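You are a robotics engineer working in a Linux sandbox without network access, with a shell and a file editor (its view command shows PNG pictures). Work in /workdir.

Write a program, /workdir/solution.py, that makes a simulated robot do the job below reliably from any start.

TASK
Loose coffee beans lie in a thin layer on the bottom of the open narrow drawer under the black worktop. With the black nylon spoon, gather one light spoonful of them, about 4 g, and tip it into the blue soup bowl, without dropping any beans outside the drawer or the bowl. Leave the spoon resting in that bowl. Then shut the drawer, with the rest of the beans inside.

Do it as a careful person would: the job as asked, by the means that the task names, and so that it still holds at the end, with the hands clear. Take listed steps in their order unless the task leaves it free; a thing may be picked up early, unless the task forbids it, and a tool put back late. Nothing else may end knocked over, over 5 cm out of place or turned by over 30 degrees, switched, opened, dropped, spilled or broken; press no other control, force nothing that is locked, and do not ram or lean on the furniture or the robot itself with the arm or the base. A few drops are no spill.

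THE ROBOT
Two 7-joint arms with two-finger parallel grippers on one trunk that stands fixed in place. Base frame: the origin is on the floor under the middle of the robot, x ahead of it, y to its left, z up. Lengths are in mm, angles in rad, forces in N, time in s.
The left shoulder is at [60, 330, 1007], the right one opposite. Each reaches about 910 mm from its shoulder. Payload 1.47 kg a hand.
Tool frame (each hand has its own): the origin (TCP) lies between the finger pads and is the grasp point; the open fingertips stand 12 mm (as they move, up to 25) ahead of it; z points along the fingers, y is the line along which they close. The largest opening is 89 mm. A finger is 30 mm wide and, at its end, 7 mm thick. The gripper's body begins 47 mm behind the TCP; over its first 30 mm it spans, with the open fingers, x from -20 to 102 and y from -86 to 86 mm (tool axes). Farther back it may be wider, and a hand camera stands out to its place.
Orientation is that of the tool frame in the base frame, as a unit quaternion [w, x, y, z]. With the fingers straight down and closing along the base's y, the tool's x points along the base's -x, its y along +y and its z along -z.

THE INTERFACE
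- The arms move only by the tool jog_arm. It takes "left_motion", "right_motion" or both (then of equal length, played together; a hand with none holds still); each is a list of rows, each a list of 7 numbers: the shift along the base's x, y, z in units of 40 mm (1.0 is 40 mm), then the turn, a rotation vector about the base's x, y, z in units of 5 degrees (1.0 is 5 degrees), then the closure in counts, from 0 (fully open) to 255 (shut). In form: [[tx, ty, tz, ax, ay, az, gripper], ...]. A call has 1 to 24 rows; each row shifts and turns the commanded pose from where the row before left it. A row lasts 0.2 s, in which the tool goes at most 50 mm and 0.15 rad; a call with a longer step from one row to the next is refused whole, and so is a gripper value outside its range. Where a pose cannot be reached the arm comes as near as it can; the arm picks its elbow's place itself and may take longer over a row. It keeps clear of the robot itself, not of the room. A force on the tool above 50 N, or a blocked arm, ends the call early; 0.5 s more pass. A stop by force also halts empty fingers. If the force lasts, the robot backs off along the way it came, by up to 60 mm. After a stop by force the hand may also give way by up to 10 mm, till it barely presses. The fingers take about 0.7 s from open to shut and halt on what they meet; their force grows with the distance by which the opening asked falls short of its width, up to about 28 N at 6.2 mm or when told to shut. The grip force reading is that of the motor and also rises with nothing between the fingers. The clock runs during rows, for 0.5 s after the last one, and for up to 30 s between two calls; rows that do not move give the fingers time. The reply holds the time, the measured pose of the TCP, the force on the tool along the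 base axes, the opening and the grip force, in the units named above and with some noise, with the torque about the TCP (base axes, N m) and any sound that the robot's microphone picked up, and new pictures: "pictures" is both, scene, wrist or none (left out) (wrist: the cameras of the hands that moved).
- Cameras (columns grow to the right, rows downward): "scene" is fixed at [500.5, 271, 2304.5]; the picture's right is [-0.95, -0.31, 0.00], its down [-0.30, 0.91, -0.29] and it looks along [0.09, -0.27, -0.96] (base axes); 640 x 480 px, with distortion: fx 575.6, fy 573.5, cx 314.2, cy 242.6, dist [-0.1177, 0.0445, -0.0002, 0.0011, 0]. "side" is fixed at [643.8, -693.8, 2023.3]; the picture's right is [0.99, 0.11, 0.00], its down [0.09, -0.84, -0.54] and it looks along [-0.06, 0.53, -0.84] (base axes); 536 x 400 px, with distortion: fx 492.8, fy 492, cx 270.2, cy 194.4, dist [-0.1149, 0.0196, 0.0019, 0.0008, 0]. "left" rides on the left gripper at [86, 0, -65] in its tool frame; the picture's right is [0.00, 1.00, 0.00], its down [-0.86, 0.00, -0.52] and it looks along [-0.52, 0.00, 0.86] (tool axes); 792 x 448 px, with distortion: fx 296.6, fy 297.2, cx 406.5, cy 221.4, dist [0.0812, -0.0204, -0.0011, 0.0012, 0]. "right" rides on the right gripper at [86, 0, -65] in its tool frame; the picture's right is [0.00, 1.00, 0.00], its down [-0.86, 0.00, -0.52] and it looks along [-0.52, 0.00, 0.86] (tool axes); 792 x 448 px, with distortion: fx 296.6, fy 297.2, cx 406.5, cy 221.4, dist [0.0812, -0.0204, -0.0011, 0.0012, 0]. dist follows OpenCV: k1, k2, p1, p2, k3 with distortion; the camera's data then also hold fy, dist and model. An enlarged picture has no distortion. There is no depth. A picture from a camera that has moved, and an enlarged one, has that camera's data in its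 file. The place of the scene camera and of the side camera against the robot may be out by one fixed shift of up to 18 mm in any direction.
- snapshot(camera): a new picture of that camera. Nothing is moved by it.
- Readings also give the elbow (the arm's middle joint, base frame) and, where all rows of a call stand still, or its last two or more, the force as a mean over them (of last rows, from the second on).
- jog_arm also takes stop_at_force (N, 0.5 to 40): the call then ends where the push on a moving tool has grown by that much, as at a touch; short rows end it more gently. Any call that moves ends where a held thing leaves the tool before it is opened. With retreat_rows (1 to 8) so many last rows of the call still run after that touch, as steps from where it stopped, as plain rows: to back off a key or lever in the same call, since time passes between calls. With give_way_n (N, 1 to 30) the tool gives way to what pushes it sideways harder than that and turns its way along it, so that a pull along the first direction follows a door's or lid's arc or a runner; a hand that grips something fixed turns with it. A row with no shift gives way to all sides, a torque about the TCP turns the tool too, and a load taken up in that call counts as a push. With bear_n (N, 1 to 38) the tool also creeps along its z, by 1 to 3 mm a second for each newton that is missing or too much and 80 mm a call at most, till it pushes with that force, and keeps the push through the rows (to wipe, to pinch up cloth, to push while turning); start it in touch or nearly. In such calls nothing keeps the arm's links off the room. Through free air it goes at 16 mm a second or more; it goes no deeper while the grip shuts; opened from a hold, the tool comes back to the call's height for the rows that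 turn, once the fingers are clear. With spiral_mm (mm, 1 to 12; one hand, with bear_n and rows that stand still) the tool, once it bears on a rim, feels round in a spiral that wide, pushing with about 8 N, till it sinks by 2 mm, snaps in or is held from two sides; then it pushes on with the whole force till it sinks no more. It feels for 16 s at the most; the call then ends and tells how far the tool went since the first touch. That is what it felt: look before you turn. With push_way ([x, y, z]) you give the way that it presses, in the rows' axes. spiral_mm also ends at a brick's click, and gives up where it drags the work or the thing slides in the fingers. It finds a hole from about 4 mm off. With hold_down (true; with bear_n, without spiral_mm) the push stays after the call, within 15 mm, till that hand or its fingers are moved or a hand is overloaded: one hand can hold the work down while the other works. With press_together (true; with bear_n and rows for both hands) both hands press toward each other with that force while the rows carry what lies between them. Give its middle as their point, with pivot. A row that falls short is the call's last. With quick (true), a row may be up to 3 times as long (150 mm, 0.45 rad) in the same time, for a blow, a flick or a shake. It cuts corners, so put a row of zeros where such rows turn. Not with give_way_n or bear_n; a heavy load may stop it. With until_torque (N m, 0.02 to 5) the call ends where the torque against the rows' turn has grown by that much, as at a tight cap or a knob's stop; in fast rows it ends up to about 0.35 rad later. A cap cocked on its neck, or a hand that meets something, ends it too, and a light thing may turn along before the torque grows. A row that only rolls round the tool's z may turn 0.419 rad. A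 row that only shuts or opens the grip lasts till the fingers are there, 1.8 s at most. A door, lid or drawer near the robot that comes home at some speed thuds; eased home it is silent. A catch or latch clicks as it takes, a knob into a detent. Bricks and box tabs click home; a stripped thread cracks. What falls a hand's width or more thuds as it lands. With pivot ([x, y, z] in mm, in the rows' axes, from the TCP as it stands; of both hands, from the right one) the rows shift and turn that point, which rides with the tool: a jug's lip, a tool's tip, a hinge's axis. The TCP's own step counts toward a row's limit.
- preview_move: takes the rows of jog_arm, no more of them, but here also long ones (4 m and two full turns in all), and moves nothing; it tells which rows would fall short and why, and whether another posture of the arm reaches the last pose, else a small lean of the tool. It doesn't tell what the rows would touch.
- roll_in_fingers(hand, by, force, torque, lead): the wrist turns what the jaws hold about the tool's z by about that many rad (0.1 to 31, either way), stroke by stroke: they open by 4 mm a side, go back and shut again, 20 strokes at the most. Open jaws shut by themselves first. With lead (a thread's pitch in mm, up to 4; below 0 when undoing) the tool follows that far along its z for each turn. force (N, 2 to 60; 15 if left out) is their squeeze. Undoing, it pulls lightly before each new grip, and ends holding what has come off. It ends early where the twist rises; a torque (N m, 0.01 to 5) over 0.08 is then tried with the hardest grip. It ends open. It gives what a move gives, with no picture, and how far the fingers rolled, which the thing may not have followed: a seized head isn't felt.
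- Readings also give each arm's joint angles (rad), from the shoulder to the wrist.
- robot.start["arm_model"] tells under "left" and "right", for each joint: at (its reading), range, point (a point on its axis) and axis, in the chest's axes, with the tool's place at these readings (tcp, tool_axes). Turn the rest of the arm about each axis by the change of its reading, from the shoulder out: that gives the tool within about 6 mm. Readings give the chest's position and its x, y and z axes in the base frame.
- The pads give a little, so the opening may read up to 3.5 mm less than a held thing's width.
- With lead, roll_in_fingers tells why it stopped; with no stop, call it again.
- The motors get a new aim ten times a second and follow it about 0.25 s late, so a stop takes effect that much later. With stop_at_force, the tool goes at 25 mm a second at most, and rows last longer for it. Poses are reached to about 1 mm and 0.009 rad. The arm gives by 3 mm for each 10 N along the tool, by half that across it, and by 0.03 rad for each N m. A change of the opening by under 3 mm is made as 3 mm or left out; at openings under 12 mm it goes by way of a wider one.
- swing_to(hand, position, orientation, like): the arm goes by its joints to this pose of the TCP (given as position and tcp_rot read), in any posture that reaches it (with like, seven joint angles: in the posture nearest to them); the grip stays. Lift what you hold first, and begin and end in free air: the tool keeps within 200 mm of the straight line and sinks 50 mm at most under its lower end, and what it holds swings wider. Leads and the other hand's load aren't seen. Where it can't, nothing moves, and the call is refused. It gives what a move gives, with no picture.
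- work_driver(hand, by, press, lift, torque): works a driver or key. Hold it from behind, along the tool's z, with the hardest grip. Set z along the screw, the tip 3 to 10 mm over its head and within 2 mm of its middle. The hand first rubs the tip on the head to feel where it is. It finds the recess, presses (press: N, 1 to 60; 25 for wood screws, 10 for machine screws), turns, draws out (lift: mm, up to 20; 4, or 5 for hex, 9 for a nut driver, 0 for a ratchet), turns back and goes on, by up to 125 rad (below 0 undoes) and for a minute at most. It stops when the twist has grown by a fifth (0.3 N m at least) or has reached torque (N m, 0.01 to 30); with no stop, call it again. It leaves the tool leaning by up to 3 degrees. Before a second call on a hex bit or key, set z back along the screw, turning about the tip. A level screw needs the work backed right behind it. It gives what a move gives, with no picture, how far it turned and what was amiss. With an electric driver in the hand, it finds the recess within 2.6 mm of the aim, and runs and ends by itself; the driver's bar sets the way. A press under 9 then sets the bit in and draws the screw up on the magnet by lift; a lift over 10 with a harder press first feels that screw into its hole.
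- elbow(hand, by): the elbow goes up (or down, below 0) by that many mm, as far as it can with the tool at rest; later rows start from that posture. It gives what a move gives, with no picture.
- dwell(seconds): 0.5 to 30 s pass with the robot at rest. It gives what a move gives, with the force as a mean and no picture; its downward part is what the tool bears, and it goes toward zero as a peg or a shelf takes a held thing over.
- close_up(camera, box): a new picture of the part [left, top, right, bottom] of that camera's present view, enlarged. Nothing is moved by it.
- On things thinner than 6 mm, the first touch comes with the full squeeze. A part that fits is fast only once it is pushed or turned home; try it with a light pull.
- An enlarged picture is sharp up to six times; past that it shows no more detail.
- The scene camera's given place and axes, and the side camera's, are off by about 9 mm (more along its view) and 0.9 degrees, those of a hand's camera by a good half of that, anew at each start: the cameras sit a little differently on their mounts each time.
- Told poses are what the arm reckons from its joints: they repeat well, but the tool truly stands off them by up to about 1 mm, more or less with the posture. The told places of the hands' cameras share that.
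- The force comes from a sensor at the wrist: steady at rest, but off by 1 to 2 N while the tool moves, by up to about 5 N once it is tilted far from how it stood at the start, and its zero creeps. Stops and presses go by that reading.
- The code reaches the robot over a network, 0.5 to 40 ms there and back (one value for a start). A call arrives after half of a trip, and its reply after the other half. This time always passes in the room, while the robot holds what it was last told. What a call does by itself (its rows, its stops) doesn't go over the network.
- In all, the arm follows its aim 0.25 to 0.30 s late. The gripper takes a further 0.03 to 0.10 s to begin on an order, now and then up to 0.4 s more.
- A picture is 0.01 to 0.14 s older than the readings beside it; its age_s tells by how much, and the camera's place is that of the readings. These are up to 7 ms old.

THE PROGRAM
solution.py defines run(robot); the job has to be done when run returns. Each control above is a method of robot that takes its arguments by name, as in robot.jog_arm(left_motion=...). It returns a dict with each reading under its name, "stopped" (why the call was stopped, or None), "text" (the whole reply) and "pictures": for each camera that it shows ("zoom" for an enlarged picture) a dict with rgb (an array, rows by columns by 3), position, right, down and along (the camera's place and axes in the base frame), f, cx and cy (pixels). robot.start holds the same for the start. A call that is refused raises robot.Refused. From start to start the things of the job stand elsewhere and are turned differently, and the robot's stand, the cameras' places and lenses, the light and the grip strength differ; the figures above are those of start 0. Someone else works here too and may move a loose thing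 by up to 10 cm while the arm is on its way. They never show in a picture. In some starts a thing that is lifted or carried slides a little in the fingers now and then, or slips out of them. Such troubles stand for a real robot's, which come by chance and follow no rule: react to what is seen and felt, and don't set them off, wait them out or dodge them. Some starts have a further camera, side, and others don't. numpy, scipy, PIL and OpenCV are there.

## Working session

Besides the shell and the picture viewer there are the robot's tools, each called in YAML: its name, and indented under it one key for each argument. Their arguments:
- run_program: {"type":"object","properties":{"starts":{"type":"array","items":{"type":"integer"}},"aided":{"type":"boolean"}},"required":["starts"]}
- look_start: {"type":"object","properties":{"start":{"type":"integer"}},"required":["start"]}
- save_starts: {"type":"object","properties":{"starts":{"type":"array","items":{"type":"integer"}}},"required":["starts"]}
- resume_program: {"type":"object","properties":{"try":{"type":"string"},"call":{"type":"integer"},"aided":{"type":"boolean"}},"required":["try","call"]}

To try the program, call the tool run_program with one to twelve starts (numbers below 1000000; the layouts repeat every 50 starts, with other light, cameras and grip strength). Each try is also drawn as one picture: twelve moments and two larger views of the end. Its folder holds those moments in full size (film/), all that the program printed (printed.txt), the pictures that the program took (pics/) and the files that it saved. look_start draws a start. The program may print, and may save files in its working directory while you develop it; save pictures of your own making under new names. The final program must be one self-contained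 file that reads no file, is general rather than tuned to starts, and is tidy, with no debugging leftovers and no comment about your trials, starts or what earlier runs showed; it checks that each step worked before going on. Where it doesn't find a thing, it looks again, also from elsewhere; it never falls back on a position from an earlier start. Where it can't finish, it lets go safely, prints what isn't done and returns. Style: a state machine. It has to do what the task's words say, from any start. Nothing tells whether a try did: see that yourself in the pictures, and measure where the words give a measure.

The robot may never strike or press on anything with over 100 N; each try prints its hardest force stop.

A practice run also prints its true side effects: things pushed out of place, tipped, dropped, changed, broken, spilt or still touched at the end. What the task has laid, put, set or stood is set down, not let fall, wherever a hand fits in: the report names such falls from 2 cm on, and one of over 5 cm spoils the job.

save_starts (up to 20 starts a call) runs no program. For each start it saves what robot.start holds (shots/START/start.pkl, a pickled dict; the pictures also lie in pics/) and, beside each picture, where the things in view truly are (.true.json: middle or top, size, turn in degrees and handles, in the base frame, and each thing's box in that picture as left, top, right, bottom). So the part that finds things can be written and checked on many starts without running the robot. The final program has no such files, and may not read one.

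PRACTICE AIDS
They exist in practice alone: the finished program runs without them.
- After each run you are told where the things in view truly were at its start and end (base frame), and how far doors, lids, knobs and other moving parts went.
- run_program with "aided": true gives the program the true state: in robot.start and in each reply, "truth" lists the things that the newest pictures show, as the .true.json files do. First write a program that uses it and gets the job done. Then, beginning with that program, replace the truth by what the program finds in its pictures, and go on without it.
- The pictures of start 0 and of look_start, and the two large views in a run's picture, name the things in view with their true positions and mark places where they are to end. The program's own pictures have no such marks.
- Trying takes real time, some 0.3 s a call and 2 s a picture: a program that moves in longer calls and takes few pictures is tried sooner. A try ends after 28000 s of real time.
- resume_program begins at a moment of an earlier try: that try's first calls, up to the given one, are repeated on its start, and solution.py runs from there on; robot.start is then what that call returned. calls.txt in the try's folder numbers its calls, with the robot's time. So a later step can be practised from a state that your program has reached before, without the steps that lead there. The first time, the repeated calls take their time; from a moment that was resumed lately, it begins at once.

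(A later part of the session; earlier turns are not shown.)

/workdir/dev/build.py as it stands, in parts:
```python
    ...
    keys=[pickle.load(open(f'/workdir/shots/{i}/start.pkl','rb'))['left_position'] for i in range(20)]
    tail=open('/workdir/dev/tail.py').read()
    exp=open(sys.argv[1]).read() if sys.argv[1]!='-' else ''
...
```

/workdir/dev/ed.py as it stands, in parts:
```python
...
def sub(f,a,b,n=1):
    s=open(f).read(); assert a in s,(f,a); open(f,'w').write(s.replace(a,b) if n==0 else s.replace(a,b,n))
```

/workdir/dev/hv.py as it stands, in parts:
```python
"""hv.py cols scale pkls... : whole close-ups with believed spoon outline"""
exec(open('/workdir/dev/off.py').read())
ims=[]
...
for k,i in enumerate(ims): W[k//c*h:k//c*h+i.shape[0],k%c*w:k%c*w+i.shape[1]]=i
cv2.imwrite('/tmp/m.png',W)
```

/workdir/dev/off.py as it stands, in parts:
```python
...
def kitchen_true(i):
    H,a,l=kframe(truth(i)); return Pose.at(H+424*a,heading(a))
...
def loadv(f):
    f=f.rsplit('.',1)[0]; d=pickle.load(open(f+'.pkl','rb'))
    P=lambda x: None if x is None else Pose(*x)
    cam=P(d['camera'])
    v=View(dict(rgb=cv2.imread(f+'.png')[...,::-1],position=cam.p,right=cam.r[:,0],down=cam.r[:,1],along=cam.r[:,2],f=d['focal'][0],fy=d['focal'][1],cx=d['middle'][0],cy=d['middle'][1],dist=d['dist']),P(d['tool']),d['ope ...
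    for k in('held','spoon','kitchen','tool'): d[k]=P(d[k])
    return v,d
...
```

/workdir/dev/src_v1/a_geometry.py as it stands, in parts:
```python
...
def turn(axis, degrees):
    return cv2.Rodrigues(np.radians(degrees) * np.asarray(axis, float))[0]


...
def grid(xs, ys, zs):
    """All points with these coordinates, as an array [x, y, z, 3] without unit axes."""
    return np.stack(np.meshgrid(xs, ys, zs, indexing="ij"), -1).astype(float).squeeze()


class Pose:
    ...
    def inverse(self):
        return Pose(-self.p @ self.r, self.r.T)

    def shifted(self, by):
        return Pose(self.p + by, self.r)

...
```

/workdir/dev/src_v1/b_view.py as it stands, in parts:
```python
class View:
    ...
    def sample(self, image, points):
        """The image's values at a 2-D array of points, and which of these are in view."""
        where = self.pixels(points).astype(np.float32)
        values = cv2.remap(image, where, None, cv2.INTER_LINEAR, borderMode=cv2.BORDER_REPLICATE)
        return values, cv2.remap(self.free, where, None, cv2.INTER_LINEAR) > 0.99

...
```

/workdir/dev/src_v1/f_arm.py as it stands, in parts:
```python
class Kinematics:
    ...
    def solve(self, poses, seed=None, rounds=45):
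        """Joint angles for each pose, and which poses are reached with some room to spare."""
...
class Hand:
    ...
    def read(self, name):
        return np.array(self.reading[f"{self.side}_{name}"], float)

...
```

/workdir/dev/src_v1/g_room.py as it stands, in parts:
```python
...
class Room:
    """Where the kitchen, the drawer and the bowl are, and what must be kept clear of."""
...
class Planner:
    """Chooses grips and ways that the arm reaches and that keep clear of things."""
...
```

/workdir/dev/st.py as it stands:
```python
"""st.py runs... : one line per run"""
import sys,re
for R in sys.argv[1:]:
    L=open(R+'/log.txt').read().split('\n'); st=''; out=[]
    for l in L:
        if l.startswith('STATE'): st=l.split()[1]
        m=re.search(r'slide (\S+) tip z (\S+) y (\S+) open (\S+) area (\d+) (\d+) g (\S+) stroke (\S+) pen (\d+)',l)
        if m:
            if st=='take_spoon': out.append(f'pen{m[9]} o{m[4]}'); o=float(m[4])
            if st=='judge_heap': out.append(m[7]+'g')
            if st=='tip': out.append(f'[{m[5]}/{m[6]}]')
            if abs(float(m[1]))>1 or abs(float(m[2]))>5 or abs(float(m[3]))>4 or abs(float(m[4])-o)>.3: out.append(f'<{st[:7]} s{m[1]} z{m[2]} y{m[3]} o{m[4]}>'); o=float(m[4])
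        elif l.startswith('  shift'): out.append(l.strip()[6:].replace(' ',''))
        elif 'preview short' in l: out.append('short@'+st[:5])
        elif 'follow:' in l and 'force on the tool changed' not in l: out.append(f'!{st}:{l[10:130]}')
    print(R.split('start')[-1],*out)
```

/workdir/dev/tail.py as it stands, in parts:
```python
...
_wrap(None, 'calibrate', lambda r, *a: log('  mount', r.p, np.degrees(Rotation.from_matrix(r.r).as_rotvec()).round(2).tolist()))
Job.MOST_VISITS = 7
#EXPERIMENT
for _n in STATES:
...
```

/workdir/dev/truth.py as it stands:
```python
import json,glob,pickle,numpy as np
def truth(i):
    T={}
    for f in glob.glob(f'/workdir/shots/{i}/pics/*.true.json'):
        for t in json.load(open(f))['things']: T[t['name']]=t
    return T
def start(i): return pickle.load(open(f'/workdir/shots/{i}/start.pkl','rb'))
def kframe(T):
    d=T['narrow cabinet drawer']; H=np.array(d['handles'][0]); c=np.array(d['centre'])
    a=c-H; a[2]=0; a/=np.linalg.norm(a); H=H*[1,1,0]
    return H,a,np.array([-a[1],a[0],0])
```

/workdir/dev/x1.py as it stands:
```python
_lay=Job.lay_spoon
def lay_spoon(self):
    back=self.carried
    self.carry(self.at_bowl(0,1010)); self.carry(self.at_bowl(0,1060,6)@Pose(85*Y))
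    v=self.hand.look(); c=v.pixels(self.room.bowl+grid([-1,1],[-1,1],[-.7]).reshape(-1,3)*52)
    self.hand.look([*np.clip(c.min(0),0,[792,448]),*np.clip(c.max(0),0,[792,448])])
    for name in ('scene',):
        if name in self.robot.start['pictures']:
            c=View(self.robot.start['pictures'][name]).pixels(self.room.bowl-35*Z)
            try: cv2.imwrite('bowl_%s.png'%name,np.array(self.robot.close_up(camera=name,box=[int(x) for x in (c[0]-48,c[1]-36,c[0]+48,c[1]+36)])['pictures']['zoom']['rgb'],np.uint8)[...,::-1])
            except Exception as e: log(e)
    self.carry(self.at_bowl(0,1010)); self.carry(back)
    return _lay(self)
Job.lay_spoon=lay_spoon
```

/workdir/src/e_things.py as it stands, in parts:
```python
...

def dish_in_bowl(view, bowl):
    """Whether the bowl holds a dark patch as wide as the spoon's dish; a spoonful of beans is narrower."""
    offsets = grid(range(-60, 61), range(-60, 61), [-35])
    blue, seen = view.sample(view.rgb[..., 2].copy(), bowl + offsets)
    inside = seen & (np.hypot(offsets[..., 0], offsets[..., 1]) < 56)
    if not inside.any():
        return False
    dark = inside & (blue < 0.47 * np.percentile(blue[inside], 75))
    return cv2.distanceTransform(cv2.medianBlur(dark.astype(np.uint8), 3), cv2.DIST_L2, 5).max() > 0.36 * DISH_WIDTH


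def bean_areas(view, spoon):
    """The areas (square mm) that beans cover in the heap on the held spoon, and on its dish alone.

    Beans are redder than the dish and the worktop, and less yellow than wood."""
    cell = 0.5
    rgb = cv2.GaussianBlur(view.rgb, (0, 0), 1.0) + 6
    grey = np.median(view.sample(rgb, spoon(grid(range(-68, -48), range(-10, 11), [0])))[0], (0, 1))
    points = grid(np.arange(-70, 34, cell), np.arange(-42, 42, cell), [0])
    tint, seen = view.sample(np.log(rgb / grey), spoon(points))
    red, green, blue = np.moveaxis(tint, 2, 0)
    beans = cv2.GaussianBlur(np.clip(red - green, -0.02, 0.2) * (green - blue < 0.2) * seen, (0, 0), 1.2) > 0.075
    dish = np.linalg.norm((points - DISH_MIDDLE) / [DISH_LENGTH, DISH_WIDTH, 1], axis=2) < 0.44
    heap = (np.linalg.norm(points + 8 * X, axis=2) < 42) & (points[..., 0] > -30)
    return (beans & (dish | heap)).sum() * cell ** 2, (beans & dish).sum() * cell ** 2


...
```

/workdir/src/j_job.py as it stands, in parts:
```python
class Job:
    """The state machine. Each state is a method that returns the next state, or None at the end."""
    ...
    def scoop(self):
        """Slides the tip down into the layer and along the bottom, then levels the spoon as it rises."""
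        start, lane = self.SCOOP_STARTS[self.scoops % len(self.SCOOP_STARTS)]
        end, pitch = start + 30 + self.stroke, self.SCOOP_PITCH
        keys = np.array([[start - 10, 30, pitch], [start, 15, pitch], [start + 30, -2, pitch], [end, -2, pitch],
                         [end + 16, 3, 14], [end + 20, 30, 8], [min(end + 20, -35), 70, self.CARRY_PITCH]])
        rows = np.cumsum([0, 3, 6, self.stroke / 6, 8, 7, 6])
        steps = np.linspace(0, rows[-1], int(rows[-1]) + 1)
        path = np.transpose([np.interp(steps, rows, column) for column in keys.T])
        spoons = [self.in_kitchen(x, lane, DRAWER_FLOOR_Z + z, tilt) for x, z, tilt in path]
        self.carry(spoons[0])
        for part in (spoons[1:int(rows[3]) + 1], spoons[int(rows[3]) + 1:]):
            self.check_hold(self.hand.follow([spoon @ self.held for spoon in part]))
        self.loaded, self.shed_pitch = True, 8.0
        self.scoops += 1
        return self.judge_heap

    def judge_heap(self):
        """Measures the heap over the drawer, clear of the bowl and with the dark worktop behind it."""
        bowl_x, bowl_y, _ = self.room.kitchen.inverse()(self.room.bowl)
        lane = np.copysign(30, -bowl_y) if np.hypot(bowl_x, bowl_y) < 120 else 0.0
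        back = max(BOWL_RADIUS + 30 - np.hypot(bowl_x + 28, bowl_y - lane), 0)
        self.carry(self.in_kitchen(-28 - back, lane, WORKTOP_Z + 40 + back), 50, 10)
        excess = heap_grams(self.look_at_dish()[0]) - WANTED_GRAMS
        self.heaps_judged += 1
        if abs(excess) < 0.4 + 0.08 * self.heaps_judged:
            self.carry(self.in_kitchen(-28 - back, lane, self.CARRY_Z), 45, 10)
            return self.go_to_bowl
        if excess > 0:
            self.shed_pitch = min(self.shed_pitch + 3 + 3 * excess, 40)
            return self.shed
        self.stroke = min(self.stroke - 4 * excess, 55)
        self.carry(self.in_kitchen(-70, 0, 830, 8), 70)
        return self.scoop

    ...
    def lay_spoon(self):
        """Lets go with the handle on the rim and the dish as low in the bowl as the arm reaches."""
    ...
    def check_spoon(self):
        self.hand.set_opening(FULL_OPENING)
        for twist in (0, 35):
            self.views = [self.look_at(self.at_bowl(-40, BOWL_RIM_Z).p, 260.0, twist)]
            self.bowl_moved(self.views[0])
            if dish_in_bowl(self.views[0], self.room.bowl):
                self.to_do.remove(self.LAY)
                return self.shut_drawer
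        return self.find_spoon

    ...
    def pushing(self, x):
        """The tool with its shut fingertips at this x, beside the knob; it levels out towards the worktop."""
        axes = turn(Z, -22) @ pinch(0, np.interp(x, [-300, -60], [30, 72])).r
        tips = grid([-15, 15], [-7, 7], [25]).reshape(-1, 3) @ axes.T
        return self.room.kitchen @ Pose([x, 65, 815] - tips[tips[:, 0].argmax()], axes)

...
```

```bash
cd /workdir && cat > /tmp/e.py <<'E'
exec(open('dev/ed.py').read())
J='src/j_job.py'; T='src/e_things.py'
s=open(T).read(); a=s.index('def dish_in_bowl'); b=s.index('def bean_areas')
open(T,'w').write(s[:a]+'''def handle_on_rim(view, bowl):
    """Whether something black, the spoon's handle, breaks the blue ring of the bowl's upper wall."""
    ring = bowl + np.array([np.outer(range(60, 78, 2), turn(Z, angle)[0]) for angle in range(0, 360, 2)])
    rgb, seen = view.sample(cv2.GaussianBlur(view.rgb, (0, 0), 1.0), ring)
    blue = (rgb[..., 2] - 0.8 * rgb[..., 0]).mean(1)[seen.all(1)]
    return len(blue) > len(ring) / 2 and blue.min() < 0.2 * np.median(blue)


'''+s[b:])
sub(J,'dish_in_bowl','handle_on_rim')
sub(J,'self.loaded, self.shed_pitch = True, 8.0','self.loaded, self.shed_pitch = True, 10.0')
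sub(J,'self.shed_pitch + 3 + 3 * excess','self.shed_pitch + 2 + 2.2 * excess')
sub('dev/tail.py','Job.MOST_VISITS = 7\n','')
E
python3 /tmp/e.py && python3 dev/build.py dev/x1.py
cat > dev/bowls.py <<'E'
import sys,glob,cv2,numpy as np
exec(open('/workdir/dev/off.py').read())
ims=[]
for R in sys.argv[1:]:
    f=sorted(glob.glob(R+'/*lay_spoon.pkl'))
    if not f: continue
    v,d=loadv(f[-1]); im=v.sample(v.rgb,d['bowl']+grid(np.arange(55,-55,-.36),np.arange(55,-55,-.36),[-42]))[0]
    im=np.clip(255*(im[...,::-1]/np.percentile(im,97))**.7,0,255).astype(np.uint8).copy(); cv2.putText(im,R.split('start')[-1],(4,16),0,.6,(0,0,255),2); ims.append(im)
ims+=[0*ims[0]]*(-len(ims)%4)
cv2.imwrite('/tmp/m.png',np.vstack([np.hstack(ims[k:k+4]) for k in range(0,len(ims),4)]))
E
python3 dev/bowls.py runs/023*
```

```text
1476 lines
```

View /tmp/m.png

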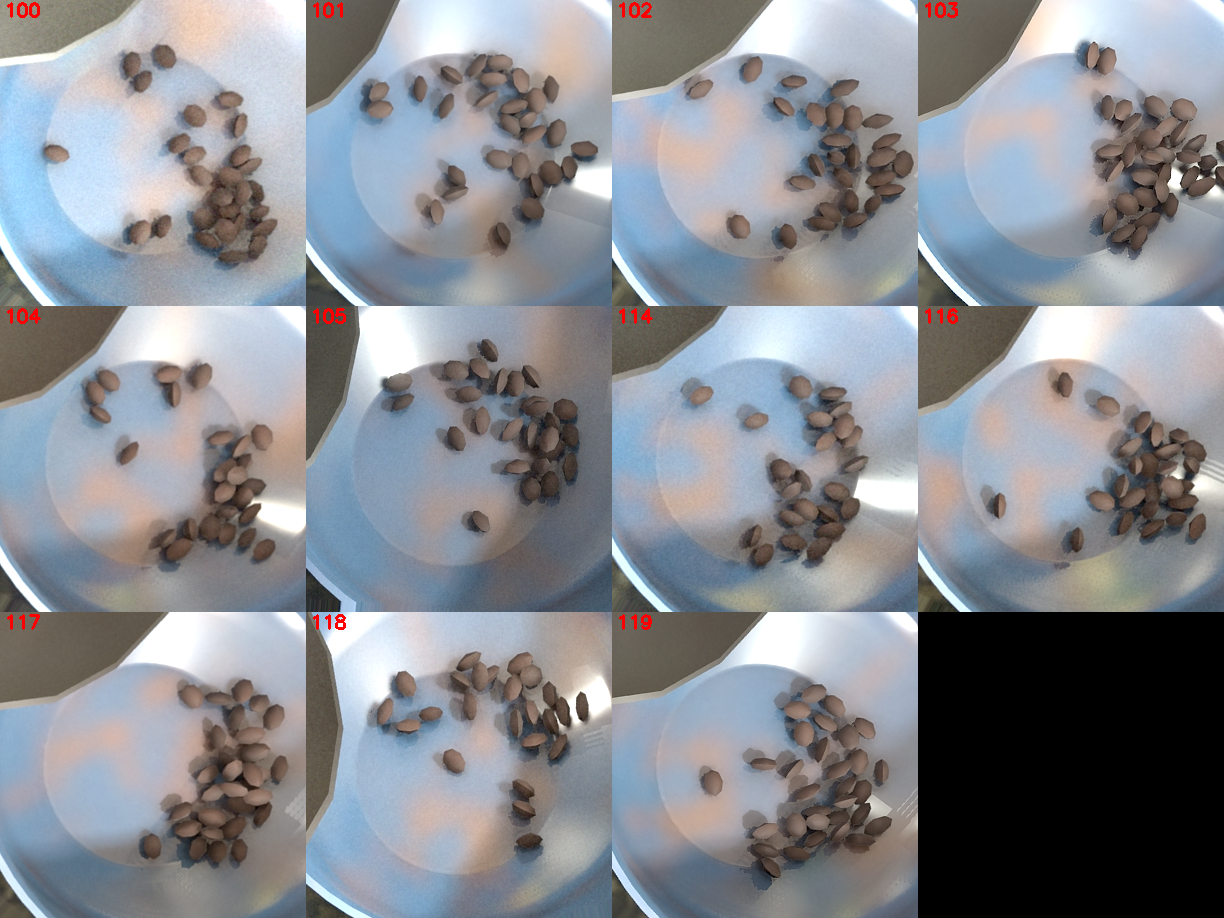

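run_program:
  starts: [150,151,152,153,154,155,156,158,162,163,164,165]

```text
start 150: the program ran to its end; ended at 210 s after 105 calls; force stops 0; side effects: none; picture: runs/024_start150/film.png
truly, at the start (base frame, mm): nylon spoon middle [861.0, 111.0, 919.0], turned 18.0 degrees; narrow cabinet drawer middle [444.0, -163.0, 767.0], slid to 420.0 (shut 0.0, open 430.0); soup bowl middle [731.0, -197.0, 943.0], turned 64.0 degrees
truly, at the end (base frame, mm): nylon spoon middle [696.0, -167.0, 962.0], turned -125.0 degrees; narrow cabinet drawer middle [862.0, -117.0, 767.0], slid to -0.0 (shut 0.0, open 430.0); soup bowl middle [731.0, -197.0, 943.0], turned 64.0 degrees; front left burner knob middle [635.0, -484.0, 842.0], turned to 0.0 degrees (shut 0.0, open 200.0); sign slider middle [567.0, 267.0, 599.0], slid to -0.0 (shut 0.0, open 88.0)
truly, parts that move: narrow cabinet drawer slides from 0 (shut) to 430 (open) mm: 420 at the start, -0 to 420 on the way, -0 at the end; dishwasher cycle button slides from 0 (shut) to 2 (open) mm: -0 at the start, -0 to -0 on the way, -0 at the end; dishwasher dry button slides from 0 (shut) to 2 (open) mm: -0 at the start, -0 to -0 on the way, -0 at the end; dishwasher start button slides from 0 (shut) to 2 (open) mm: -0 at the start, -0 to -0 on the way, -0 at the end; front left burner knob turns from 0 (shut) to 200 (open) degrees: 0 at the start, 0 to 0 on the way, 0 at the end; foil box lid turns from 0 (shut) to 130 (open) degrees: 58 at the start, 58 to 58 on the way, 58 at the end; sign slider slides from 0 (shut) to 88 (open) mm: -0 at the start, -0 to -0 on the way, -0 at the end; back left burner knob turns from 0 (shut) to 200 (open) degrees: 0 at the start, 0 to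 0 on the way, 0 at the end
 shift L take drawer scoop shed END t=210 wall=877

start 151: the program ran to its end; ended at 217 s after 103 calls; force stops 0; side effects: none; picture: runs/024_start151/film.png
truly, at the start (base frame, mm): nylon spoon middle [749.0, 426.0, 919.0], turned 84.0 degrees; narrow cabinet drawer middle [433.0, -132.0, 767.0], slid to 420.0 (shut 0.0, open 430.0); soup bowl middle [724.0, 115.0, 943.0], turned 33.0 degrees
truly, at the end (base frame, mm): nylon spoon middle [681.0, 130.0, 962.0], turned -107.0 degrees; narrow cabinet drawer middle [852.0, -106.0, 767.0], slid to -0.0 (shut 0.0, open 430.0); soup bowl middle [724.0, 115.0, 943.0], turned 33.0 degrees; dishwasher start button middle [594.0, 89.0, 805.0], slid to -0.0 (shut 0.0, open 2.0); dishwasher cycle button middle [590.0, 153.0, 812.0], slid to -0.0 (shut 0.0, open 2.0); front left burner knob middle [609.0, -461.0, 842.0], turned to 0.0 degrees (shut 0.0, open 200.0); sign slider middle [576.0, 292.0, 599.0], slid to -0.0 (shut 0.0, open 88.0)
truly, parts that move: narrow cabinet drawer slides from 0 (shut) to 430 (open) mm: 420 at the start, -0 to 420 on the way, -0 at the end; dishwasher cycle button slides from 0 (shut) to 2 (open) mm: -0 at the start, -0 to -0 on the way, -0 at the end; dishwasher dry button slides from 0 (shut) to 2 (open) mm: -0 at the start, -0 to -0 on the way, -0 at the end; dishwasher start button slides from 0 (shut) to 2 (open) mm: -0 at the start, -0 to -0 on the way, -0 at the end; front left burner knob turns from 0 (shut) to 200 (open) degrees: 0 at the start, 0 to 0 on the way, 0 at the end; foil box lid turns from 0 (shut) to 130 (open) degrees: 58 at the start, 58 to 58 on the way, 58 at the end; sign slider slides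 from 0 (shut) to 88 (open) mm: -0 at the start, -0 to -0 on the way, -0 at the end; back left burner knob turns from 0 (shut) to 200 (open) degrees: 0 at the start, 0 to 0 on the way, 0 at the end
 shift L take drawer scoop scoop END t=217 wall=935

start 152: the program ran to its end; ended at 282 s after 130 calls; force stops 0; side effects: none; picture: runs/024_start152/film.png
truly, at the start (base frame, mm): nylon spoon middle [850.0, 223.0, 919.0], turned 86.0 degrees; narrow cabinet drawer middle [446.0, -170.0, 767.0], slid to 420.0 (shut 0.0, open 430.0); soup bowl middle [792.0, -134.0, 943.0], turned -87.0 degrees
truly, at the end (base frame, mm): nylon spoon middle [752.0, -108.0, 964.0], turned -121.0 degrees; narrow cabinet drawer middle [864.0, -130.0, 767.0], slid to -0.0 (shut 0.0, open 430.0); soup bowl middle [792.0, -134.0, 943.0], turned -87.0 degrees; front left burner knob middle [634.0, -493.0, 842.0], turned to 0.0 degrees (shut 0.0, open 200.0); sign slider middle [574.0, 258.0, 599.0], slid to -0.0 (shut 0.0, open 88.0)
truly, parts that move: narrow cabinet drawer slides from 0 (shut) to 430 (open) mm: 420 at the start, -0 to 420 on the way, -0 at the end; dishwasher cycle button slides from 0 (shut) to 2 (open) mm: -0 at the start, -0 to -0 on the way, -0 at the end; dishwasher dry button slides from 0 (shut) to 2 (open) mm: -0 at the start, -0 to -0 on the way, -0 at the end; dishwasher start button slides from 0 (shut) to 2 (open) mm: -0 at the start, -0 to -0 on the way, -0 at the end; front left burner knob turns from 0 (shut) to 200 (open) degrees: 0 at the start, 0 to 0 on the way, 0 at the end; foil box lid turns from 0 (shut) to 130 (open) degrees: 58 at the start, 58 to 58 on the way, 58 at the end; sign slider slides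 from 0 (shut) to 88 (open) mm: -0 at the start, -0 to -0 on the way, -0 at the end; back left burner knob turns from 0 (shut) to 200 (open) degrees: 0 at the start, 0 to 0 on the way, 0 at the end
 shift L shift L take drawer scoop scoop scoop shed shed END t=282 wall=1236

start 153: the program ran to its end; ended at 160 s after 76 calls; force stops 0; side effects: none; picture: runs/024_start153/film.png
truly, at the start (base frame, mm): nylon spoon middle [841.0, 386.0, 919.0], turned -139.0 degrees; narrow cabinet drawer middle [424.0, -128.0, 767.0], slid to 420.0 (shut 0.0, open 430.0); soup bowl middle [790.0, 36.0, 943.0], turned 101.0 degrees
truly, at the end (base frame, mm): nylon spoon middle [745.0, 54.0, 964.0], turned -112.0 degrees; narrow cabinet drawer middle [844.0, -111.0, 767.0], slid to -0.0 (shut 0.0, open 430.0); soup bowl middle [790.0, 36.0, 943.0], turned 101.0 degrees; dishwasher start button middle [590.0, 89.0, 805.0], slid to -0.0 (shut 0.0, open 2.0); dishwasher cycle button middle [588.0, 153.0, 812.0], slid to -0.0 (shut 0.0, open 2.0); front left burner knob middle [593.0, -461.0, 842.0], turned to 0.0 degrees (shut 0.0, open 200.0); sign slider middle [576.0, 293.0, 599.0], slid to -0.0 (shut 0.0, open 88.0)
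truly, parts that move: narrow cabinet drawer slides from 0 (shut) to 430 (open) mm: 420 at the start, -0 to 420 on the way, -0 at the end; dishwasher cycle button slides from 0 (shut) to 2 (open) mm: -0 at the start, -0 to -0 on the way, -0 at the end; dishwasher dry button slides from 0 (shut) to 2 (open) mm: -0 at the start, -0 to -0 on the way, -0 at the end; dishwasher start button slides from 0 (shut) to 2 (open) mm: -0 at the start, -0 to -0 on the way, -0 at the end; front left burner knob turns from 0 (shut) to 200 (open) degrees: 0 at the start, 0 to 0 on the way, 0 at the end; foil box lid turns from 0 (shut) to 130 (open) degrees: 58 at the start, 58 to 58 on the way, 58 at the end; sign slider slides from 0 (shut) to 88 (open) mm: -0 at the start, -0 to -0 on the way, -0 at the end; narrow cabinet door turns from 0 (shut) to 100 (open) degrees: 0 at the start, 0 to 0 on the way, 0 at the end
 take drawer scoop END t=160 wall=678

start 154: the program ran to its end; ended at 214 s after 103 calls; force stops 0; side effects: none; picture: runs/024_start154/film.png
truly, at the start (base frame, mm): nylon spoon middle [890.0, 166.0, 919.0], turned 113.0 degrees; narrow cabinet drawer middle [503.0, -200.0, 767.0], slid to 420.0 (shut 0.0, open 430.0); soup bowl middle [801.0, -47.0, 943.0], turned -1.0 degrees
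truly, at the end (base frame, mm): nylon spoon middle [759.0, -25.0, 963.0], turned -118.0 degrees; narrow cabinet drawer middle [920.0, -248.0, 767.0], slid to -0.0 (shut 0.0, open 430.0); soup bowl middle [801.0, -47.0, 943.0], turned -1.0 degrees; dishwasher start button middle [700.0, -11.0, 805.0], slid to -0.0 (shut 0.0, open 2.0); dishwasher dry button middle [704.0, 23.0, 805.0], slid to -0.0 (shut 0.0, open 2.0); dishwasher cycle button middle [708.0, 53.0, 812.0], slid to -0.0 (shut 0.0, open 2.0); front left burner knob middle [617.0, -555.0, 842.0], turned to 0.0 degrees (shut 0.0, open 200.0); sign slider middle [718.0, 192.0, 599.0], slid to -0.0 (shut 0.0, open 88.0)
truly, parts that move: narrow cabinet drawer slides from 0 (shut) to 430 (open) mm: 420 at the start, -0 to 420 on the way, -0 at the end; dishwasher cycle button slides from 0 (shut) to 2 (open) mm: -0 at the start, -0 to -0 on the way, -0 at the end; dishwasher dry button slides from 0 (shut) to 2 (open) mm: -0 at the start, -0 to -0 on the way, -0 at the end; dishwasher start button slides from 0 (shut) to 2 (open) mm: -0 at the start, -0 to -0 on the way, -0 at the end; sign slider slides from 0 (shut) to 88 (open) mm: -0 at the start, -0 to -0 on the way, -0 at the end; foil box lid turns from 0 (shut) to 130 (open) degrees: 58 at the start, 58 to 58 on the way, 58 at the end; front left burner knob turns from 0 (shut) to 200 (open) degrees: 0 at the start, 0 to 0 on the way, 0 at the end; back left burner knob turns from 0 (shut) to 200 (open) degrees: 0 at the start, 0 to 0 on the way, 0 at the end
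 shift L take drawer scoop shed shed END t=214 wall=909

start 155: the program ran to its end; ended at 214 s after 99 calls; force stops 0; side effects: none; picture: runs/024_start155/film.png
truly, at the start (base frame, mm): nylon spoon middle [481.0, 574.0, 919.0], turned 5.0 degrees; narrow cabinet drawer middle [456.0, 137.0, 767.0], slid to 420.0 (shut 0.0, open 430.0); soup bowl middle [714.0, 290.0, 943.0], turned 40.0 degrees; dishwasher cycle button middle [393.0, 456.0, 812.0], slid to -0.0 (shut 0.0, open 2.0); dishwasher dry button middle [413.0, 434.0, 805.0], slid to -0.0 (shut 0.0, open 2.0); dishwasher start button middle [437.0, 410.0, 805.0], slid to -0.0 (shut 0.0, open 2.0)
truly, at the end (base frame, mm): nylon spoon middle [668.0, 297.0, 962.0], turned -91.0 degrees; narrow cabinet drawer middle [760.0, 427.0, 767.0], slid to -0.0 (shut 0.0, open 430.0); soup bowl middle [714.0, 290.0, 943.0], turned 40.0 degrees; dishwasher start button middle [437.0, 410.0, 805.0], slid to -0.0 (shut 0.0, open 2.0); dishwasher cycle button middle [393.0, 456.0, 812.0], slid to -0.0 (shut 0.0, open 2.0); front left burner knob middle [802.0, -2.0, 842.0], turned to 0.0 degrees (shut 0.0, open 200.0); sign slider middle [292.0, 553.0, 599.0], slid to -0.0 (shut 0.0, open 88.0)
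truly, parts that move: narrow cabinet drawer slides from 0 (shut) to 430 (open) mm: 420 at the start, -0 to 420 on the way, -0 at the end; dishwasher cycle button slides from 0 (shut) to 2 (open) mm: -0 at the start, -0 to -0 on the way, -0 at the end; dishwasher dry button slides from 0 (shut) to 2 (open) mm: -0 at the start, -0 to -0 on the way, -0 at the end; dishwasher start button slides from 0 (shut) to 2 (open) mm: -0 at the start, -0 to -0 on the way, -0 at the end; front left burner knob turns from 0 (shut) to 200 (open) degrees: 0 at the start, 0 to 0 on the way, 0 at the end; foil box lid turns from 0 (shut) to 130 (open) degrees: 58 at the start, 58 to 58 on the way, 58 at the end; sign slider slides from 0 (shut) to 88 (open) mm: -0 at the start, -0 to -0 on the way, -0 at the end; back left burner knob turns from 0 (shut) to 200 (open) degrees: 0 at the start, 0 to 0 on the way, 0 at the end
 take drawer scoop shed shed shed scoop END t=214 wall=968

start 156: the program ran to its end; ended at 160 s after 77 calls; force stops 0; side effects: none; picture: runs/024_start156/film.png
truly, at the start (base frame, mm): nylon spoon middle [781.0, 243.0, 919.0], turned -42.0 degrees; narrow cabinet drawer middle [427.0, -95.0, 767.0], slid to 420.0 (shut 0.0, open 430.0); soup bowl middle [757.0, -125.0, 943.0], turned 139.0 degrees
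truly, at the end (base frame, mm): nylon spoon middle [716.0, -97.0, 964.0], turned -122.0 degrees; narrow cabinet drawer middle [846.0, -61.0, 767.0], slid to -0.0 (shut 0.0, open 430.0); soup bowl middle [757.0, -125.0, 943.0], turned 139.0 degrees; dishwasher start button middle [584.0, 129.0, 805.0], slid to -0.0 (shut 0.0, open 2.0); dishwasher cycle button middle [579.0, 193.0, 812.0], slid to -0.0 (shut 0.0, open 2.0); front left burner knob middle [610.0, -421.0, 842.0], turned to 0.0 degrees (shut 0.0, open 200.0); sign slider middle [562.0, 332.0, 599.0], slid to -0.0 (shut 0.0, open 88.0)
truly, parts that move: narrow cabinet drawer slides from 0 (shut) to 430 (open) mm: 420 at the start, -0 to 420 on the way, -0 at the end; dishwasher cycle button slides from 0 (shut) to 2 (open) mm: -0 at the start, -0 to -0 on the way, -0 at the end; dishwasher dry button slides from 0 (shut) to 2 (open) mm: -0 at the start, -0 to -0 on the way, -0 at the end; dishwasher start button slides from 0 (shut) to 2 (open) mm: -0 at the start, -0 to -0 on the way, -0 at the end; front left burner knob turns from 0 (shut) to 200 (open) degrees: 0 at the start, 0 to 0 on the way, 0 at the end; foil box lid turns from 0 (shut) to 130 (open) degrees: 58 at the start, 58 to 58 on the way, 58 at the end; sign slider slides from 0 (shut) to 88 (open) mm: -0 at the start, -0 to -0 on the way, -0 at the end; narrow cabinet door turns from 0 (shut) to 100 (open) degrees: 0 at the start, 0 to 0 on the way, 0 at the end
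 take drawer scoop END t=160 wall=666

start 158: the program ran to its end; ended at 173 s after 83 calls; force stops 0; side effects: none; picture: runs/024_start158/film.png
truly, at the start (base frame, mm): nylon spoon middle [723.0, 231.0, 919.0], turned -14.0 degrees; narrow cabinet drawer middle [441.0, -47.0, 767.0], slid to 420.0 (shut 0.0, open 430.0); soup bowl middle [832.0, -55.0, 943.0], turned -117.0 degrees
truly, at the end (base frame, mm): nylon spoon middle [789.0, -32.0, 964.0], turned -117.0 degrees; narrow cabinet drawer middle [859.0, -94.0, 767.0], slid to -0.0 (shut 0.0, open 430.0); soup bowl middle [832.0, -55.0, 943.0], turned -117.0 degrees; dishwasher start button middle [639.0, 143.0, 805.0], slid to -0.0 (shut 0.0, open 2.0); dishwasher cycle button middle [646.0, 206.0, 812.0], slid to -0.0 (shut 0.0, open 2.0); front left burner knob middle [558.0, -402.0, 842.0], turned to 0.0 degrees (shut 0.0, open 200.0); sign slider middle [655.0, 346.0, 599.0], slid to -0.0 (shut 0.0, open 88.0)
truly, parts that move: narrow cabinet drawer slides from 0 (shut) to 430 (open) mm: 420 at the start, -0 to 420 on the way, -0 at the end; dishwasher cycle button slides from 0 (shut) to 2 (open) mm: -0 at the start, -0 to -0 on the way, -0 at the end; dishwasher dry button slides from 0 (shut) to 2 (open) mm: -0 at the start, -0 to -0 on the way, -0 at the end; dishwasher start button slides from 0 (shut) to 2 (open) mm: -0 at the start, -0 to -0 on the way, -0 at the end; front left burner knob turns from 0 (shut) to 200 (open) degrees: 0 at the start, 0 to 0 on the way, 0 at the end; foil box lid turns from 0 (shut) to 130 (open) degrees: 58 at the start, 58 to 58 on the way, 58 at the end; sign slider slides from 0 (shut) to 88 (open) mm: -0 at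 the start, -0 to -0 on the way, -0 at the end; back left burner knob turns from 0 (shut) to 200 (open) degrees: 0 at the start, 0 to 0 on the way, 0 at the end
 take drawer scoop shed END t=173 wall=729

start 162: the program ran to its end; ended at 237 s after 107 calls; force stops 0; side effects: none; picture: runs/024_start162/film.png
truly, at the start (base frame, mm): nylon spoon middle [866.0, 254.0, 919.0], turned 165.0 degrees; narrow cabinet drawer middle [379.0, -186.0, 767.0], slid to 420.0 (shut 0.0, open 430.0); soup bowl middle [784.0, -56.0, 943.0], turned -88.0 degrees
truly, at the end (base frame, mm): nylon spoon middle [743.0, -35.0, 964.0], turned -120.0 degrees; narrow cabinet drawer middle [799.0, -179.0, 767.0], slid to -0.0 (shut 0.0, open 430.0); soup bowl middle [784.0, -56.0, 943.0], turned -88.0 degrees; dishwasher start button middle [549.0, 27.0, 805.0], slid to -0.0 (shut 0.0, open 2.0); dishwasher cycle button middle [548.0, 91.0, 812.0], slid to -0.0 (shut 0.0, open 2.0); front left burner knob middle [540.0, -523.0, 842.0], turned to 0.0 degrees (shut 0.0, open 200.0); sign slider middle [540.0, 231.0, 599.0], slid to -0.0 (shut 0.0, open 88.0)
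truly, parts that move: narrow cabinet drawer slides from 0 (shut) to 430 (open) mm: 420 at the start, -0 to 420 on the way, -0 at the end; dishwasher cycle button slides from 0 (shut) to 2 (open) mm: -0 at the start, -0 to -0 on the way, -0 at the end; dishwasher dry button slides from 0 (shut) to 2 (open) mm: -0 at the start, -0 to -0 on the way, -0 at the end; dishwasher start button slides from 0 (shut) to 2 (open) mm: -0 at the start, -0 to -0 on the way, -0 at the end; front left burner knob turns from 0 (shut) to 200 (open) degrees: 0 at the start, 0 to 0 on the way, 0 at the end; foil box lid turns from 0 (shut) to 130 (open) degrees: 58 at the start, 58 to 58 on the way, 58 at the end; sign slider slides from 0 (shut) to 88 (open) mm: -0 at the start, -0 to -0 on the way, -0 at the end; back left burner knob turns from 0 (shut) to 200 (open) degrees: 0 at the start, 0 to 0 on the way, 0 at the end
 shift L take drawer scoop scoop shed shed END t=237 wall=1005

start 163: the program ran to its end; ended at 321 s after 145 calls; force stops 0; side effects: none; picture: runs/024_start163/film.png
truly, at the start (base frame, mm): nylon spoon middle [544.0, 788.0, 919.0], turned 39.0 degrees; narrow cabinet drawer middle [455.0, 108.0, 767.0], slid to 420.0 (shut 0.0, open 430.0); soup bowl middle [714.0, 221.0, 943.0], turned 140.0 degrees; dishwasher cycle button middle [415.0, 431.0, 812.0], slid to -0.0 (shut 0.0, open 2.0); dishwasher dry button middle [434.0, 408.0, 805.0], slid to -0.0 (shut 0.0, open 2.0); dishwasher start button middle [456.0, 382.0, 805.0], slid to -0.0 (shut 0.0, open 2.0)
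truly, at the end (base frame, mm): nylon spoon middle [666.0, 229.0, 964.0], turned -98.0 degrees; narrow cabinet drawer middle [779.0, 376.0, 767.0], slid to -0.0 (shut 0.0, open 430.0); soup bowl middle [714.0, 221.0, 943.0], turned 140.0 degrees; dishwasher start button middle [456.0, 382.0, 805.0], slid to -0.0 (shut 0.0, open 2.0); dishwasher cycle button middle [415.0, 431.0, 812.0], slid to -0.0 (shut 0.0, open 2.0); front left burner knob middle [791.0, -55.0, 842.0], turned to 0.0 degrees (shut 0.0, open 200.0); sign slider middle [321.0, 535.0, 599.0], slid to -0.0 (shut 0.0, open 88.0)
truly, parts that move: narrow cabinet drawer slides from 0 (shut) to 430 (open) mm: 420 at the start, -0 to 420 on the way, -0 at the end; dishwasher cycle button slides from 0 (shut) to 2 (open) mm: -0 at the start, -0 to -0 on the way, -0 at the end; dishwasher dry button slides from 0 (shut) to 2 (open) mm: -0 at the start, -0 to -0 on the way, -0 at the end; dishwasher start button slides from 0 (shut) to 2 (open) mm: -0 at the start, -0 to -0 on the way, -0 at the end; front left burner knob turns from 0 (shut) to 200 (open) degrees: 0 at the start, 0 to 0 on the way, 0 at the end; foil box lid turns from 0 (shut) to 130 (open) degrees: 58 at the start, 58 to 58 on the way, 58 at the end; sign slider slides from 0 (shut) to 88 (open) mm: -0 at the start, -0 to -0 on the way, -0 at the end; back left burner knob turns from 0 (shut) to 200 (open) degrees: 0 at the start, 0 to 0 on the way, 0 at the end
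 shift L take drawer scoop scoop shed scoop shed shed shed scoop shed shed END t=321 wall=1420

start 164: the program ran to its end; ended at 238 s after 112 calls; force stops 0; side effects: none; picture: runs/024_start164/film.png
truly, at the start (base frame, mm): nylon spoon middle [821.0, 263.0, 919.0], turned 179.0 degrees; narrow cabinet drawer middle [391.0, -155.0, 767.0], slid to 420.0 (shut 0.0, open 430.0); soup bowl middle [792.0, -58.0, 943.0], turned -54.0 degrees
truly, at the end (base frame, mm): nylon spoon middle [749.0, -36.0, 964.0], turned -118.0 degrees; narrow cabinet drawer middle [810.0, -184.0, 767.0], slid to -0.0 (shut 0.0, open 430.0); soup bowl middle [792.0, -58.0, 943.0], turned -54.0 degrees; dishwasher start button middle [580.0, 43.0, 805.0], slid to -0.0 (shut 0.0, open 2.0); dishwasher cycle button middle [585.0, 107.0, 812.0], slid to -0.0 (shut 0.0, open 2.0); front left burner knob middle [522.0, -504.0, 842.0], turned to 0.0 degrees (shut 0.0, open 200.0); sign slider middle [589.0, 247.0, 599.0], slid to -0.0 (shut 0.0, open 88.0)
truly, parts that move: narrow cabinet drawer slides from 0 (shut) to 430 (open) mm: 420 at the start, -0 to 420 on the way, -0 at the end; dishwasher cycle button slides from 0 (shut) to 2 (open) mm: -0 at the start, -0 to -0 on the way, -0 at the end; dishwasher dry button slides from 0 (shut) to 2 (open) mm: -0 at the start, -0 to -0 on the way, -0 at the end; dishwasher start button slides from 0 (shut) to 2 (open) mm: -0 at the start, -0 to -0 on the way, -0 at the end; front left burner knob turns from 0 (shut) to 200 (open) degrees: 0 at the start, 0 to 0 on the way, 0 at the end; foil box lid turns from 0 (shut) to 130 (open) degrees: 58 at the start, 58 to 58 on the way, 58 at the end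; sign slider slides from 0 (shut) to 88 (open) mm: -0 at the start, -0 to -0 on the way, -0 at the end; back left burner knob turns from 0 (shut) to 200 (open) degrees: 0 at the start, 0 to 0 on the way, 0 at the end
 shift L take drawer scoop shed shed shed scoop END t=238 wall=1052

start 165: the program ran to its end; ended at 136 s after 77 calls; force stops 0; side effects: none; picture: runs/024_start165/film.png
truly, at the start (base frame, mm): nylon spoon middle [905.0, 200.0, 919.0], turned -110.0 degrees; narrow cabinet drawer middle [408.0, -252.0, 767.0], slid to 420.0 (shut 0.0, open 430.0); soup bowl middle [729.0, -150.0, 943.0], turned -64.0 degrees
truly, at the end (base frame, mm): nylon spoon middle [691.0, -122.0, 963.0], turned -127.0 degrees; narrow cabinet drawer middle [408.0, -252.0, 767.0], slid to 420.0 (shut 0.0, open 430.0); soup bowl middle [729.0, -150.0, 943.0], turned -64.0 degrees
truly, parts that move: narrow cabinet drawer slides from 0 (shut) to 430 (open) mm: 420 at the start, 420 to 420 on the way, 420 at the end; dishwasher cycle button slides from 0 (shut) to 2 (open) mm: -0 at the start, -0 to -0 on the way, -0 at the end; dishwasher dry button slides from 0 (shut) to 2 (open) mm: -0 at the start, -0 to -0 on the way, -0 at the end; dishwasher start button slides from 0 (shut) to 2 (open) mm: -0 at the start, -0 to -0 on the way, -0 at the end; front left burner knob turns from 0 (shut) to 200 (open) degrees: 0 at the start, 0 to 0 on the way, 0 at the end; foil box lid turns from 0 (shut) to 130 (open) degrees: 58 at the start, 58 to 58 on the way, 58 at the end
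Trouble in shut_drawer: the arm fell short
Trouble in shut_drawer: the arm fell short
Trouble in shut_drawer: the arm fell short
Not done: shut the drawer.
 take drawer scoop bowl tip lay check shut_drawer shut_drawer shut_drawer t=136 wall=535
```

```bash
cd /workdir && python3 dev/st.py runs/024*; cat > /tmp/a.py <<'E'
exec(open('dev/off.py').read())
class R: pass
for i in range(20):
    r=R(); r.start=start(i); j=Job(r); j.room=Room(kitchen_true(i),-370); j.planner=Planner(j.arm,j.room)
    ps=[j.pushing(-427).shifted(260*Z),j.pushing(-427),j.pushing(-300),j.pushing(-150),j.pushing(18),j.pushing(32)]
    q,ok=j.arm.solve(ps)
    print(i,j.room.kitchen.inverse()(j.arm.shoulder)[:2].round(),ok*1,q[:,3])
E
python3 /tmp/a.py
```

```text
150 (125,55,180,14) pen126 o12.1 4.6g 3.9g [1198/110] [1031/2]
151 (125,15,180,0) pen138 o12.7 2.9g 3.5g [854/66] [663/0]
152 (105,25,180,0) (105,45,180,0) pen138 o12.8 2.4g 3.2g 6.0g 5.8g 3.8g [1168/295] [443/0]
153 pen138 o12.9 3.7g [1038/111] [640/0]
154 ('rake',83,-37) pen138 o12.8 5.7g 5.0g 3.7g [1093/192] [669/0]
155 pen134 o12.4 5.3g 5.0g 5.0g 3.1g 4.5g [1393/415] [612/0]
156 pen138 o12.9 3.5g [1029/173] [711/0]
158 pen130 o12.1 4.7g 3.9g [1165/391] [562/0]
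162 ('rake',95,-37) pen138 o12.8 3.2g 4.9g 4.9g 4.6g [1220/209] [409/0]
163 (125,0,0,0) pen138 o12.9 3.3g 4.7g 2.9g 5.4g 5.3g 5.1g 0.8g 7.0g 5.5g 4.3g [1259/585] [724/0]
164 ('rake',81,-37) pen138 o12.8 4.7g 4.8g 4.9g 1.9g 3.8g [1057/233] [448/0]
165 pen138 o12.9 4.3g [1392/564] [558/0] !shut_drawer:the arm fell short [] err [  0.4  -0.2 139. ] F [-0.2 -0.6  0.1] open 0.0 !shut_drawer:the arm fell short [] err [  0.5  -0.  139.2] F [ 0.4 -0.5  0. ] open 0.0 !shut_drawer:the arm fell short [] err [  0.6   0.1 139.6] F [ 0.1 -0.3  0.5] open 0.0
0 [-534.  533.] [1 1 1 1 1 1] [2.02 2.36 2.31 2.16 1.74 1.7 ]
1 [-549.  485.] [1 1 1 1 1 1] [2.18 2.52 2.44 2.38 1.87 1.83]
2 [-543.  535.] [1 1 1 1 1 1] [2.01 2.35 2.29 2.27 1.7  1.66]
3 [-551.  473.] [1 1 1 1 1 1] [2.22 2.57 2.48 2.4  1.91 1.87]
4 [-708.  476.] [1 1 1 1 1 1] [2.15 2.43 2.23 2.01 1.27 1.19]
5 [-360.  413.] [1 1 1 1 1 1] [2.15 2.58 2.75 2.76 2.49 2.48]
6 [-538.  454.] [1 1 1 1 1 1] [2.26 2.63 2.55 2.37 2.   1.96]
7 [-533.  507.] [1 1 1 1 1 1] [2.1  2.45 2.39 2.24 1.84 1.8 ]
8 [-627.  333.] [1 0 1 1 1 1] [2.56 2.96 2.7  2.59 1.99 1.94]
9 [-603.  495.] [1 1 1 1 1 1] [2.15 2.47 2.34 2.2  1.66 1.61]
10 [-573.  526.] [1 1 1 1 1 1] [2.05 2.38 2.29 2.19 1.65 1.6 ]
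11 [-553.  468.] [1 1 1 1 1 1] [2.23 2.58 2.49 2.41 1.92 1.87]
12 [-513.  523.] [1 1 1 1 1 1] [2.04 2.39 2.36 2.23 1.83 1.8 ]
13 [-371.  422.] [1 1 1 1 1 1] [2.15 2.57 2.73 2.72 2.45 2.43]
14 [-572.  459.] [1 1 1 1 1 1] [2.26 2.61 2.49 2.37 1.88 1.84]
15 [-500.  612.] [1 1 1 1 1 1] [1.7  2.06 2.06 1.95 1.45 1.4 ]
16 [-505.  519.] [1 1 1 1 1 1] [2.05 2.4  2.38 2.25 1.87 1.84]
17 [-567.  473.] [1 1 1 1 1 1] [2.22 2.56 2.46 2.34 1.86 1.81]
18 [-367.  417.] [1 1 1 1 1 1] [2.15 2.58 2.74 2.74 2.47 2.45]
19 [-530.  523.] [1 1 1 1 1 1] [2.05 2.39 2.34 2.19 1.79 1.75]
```

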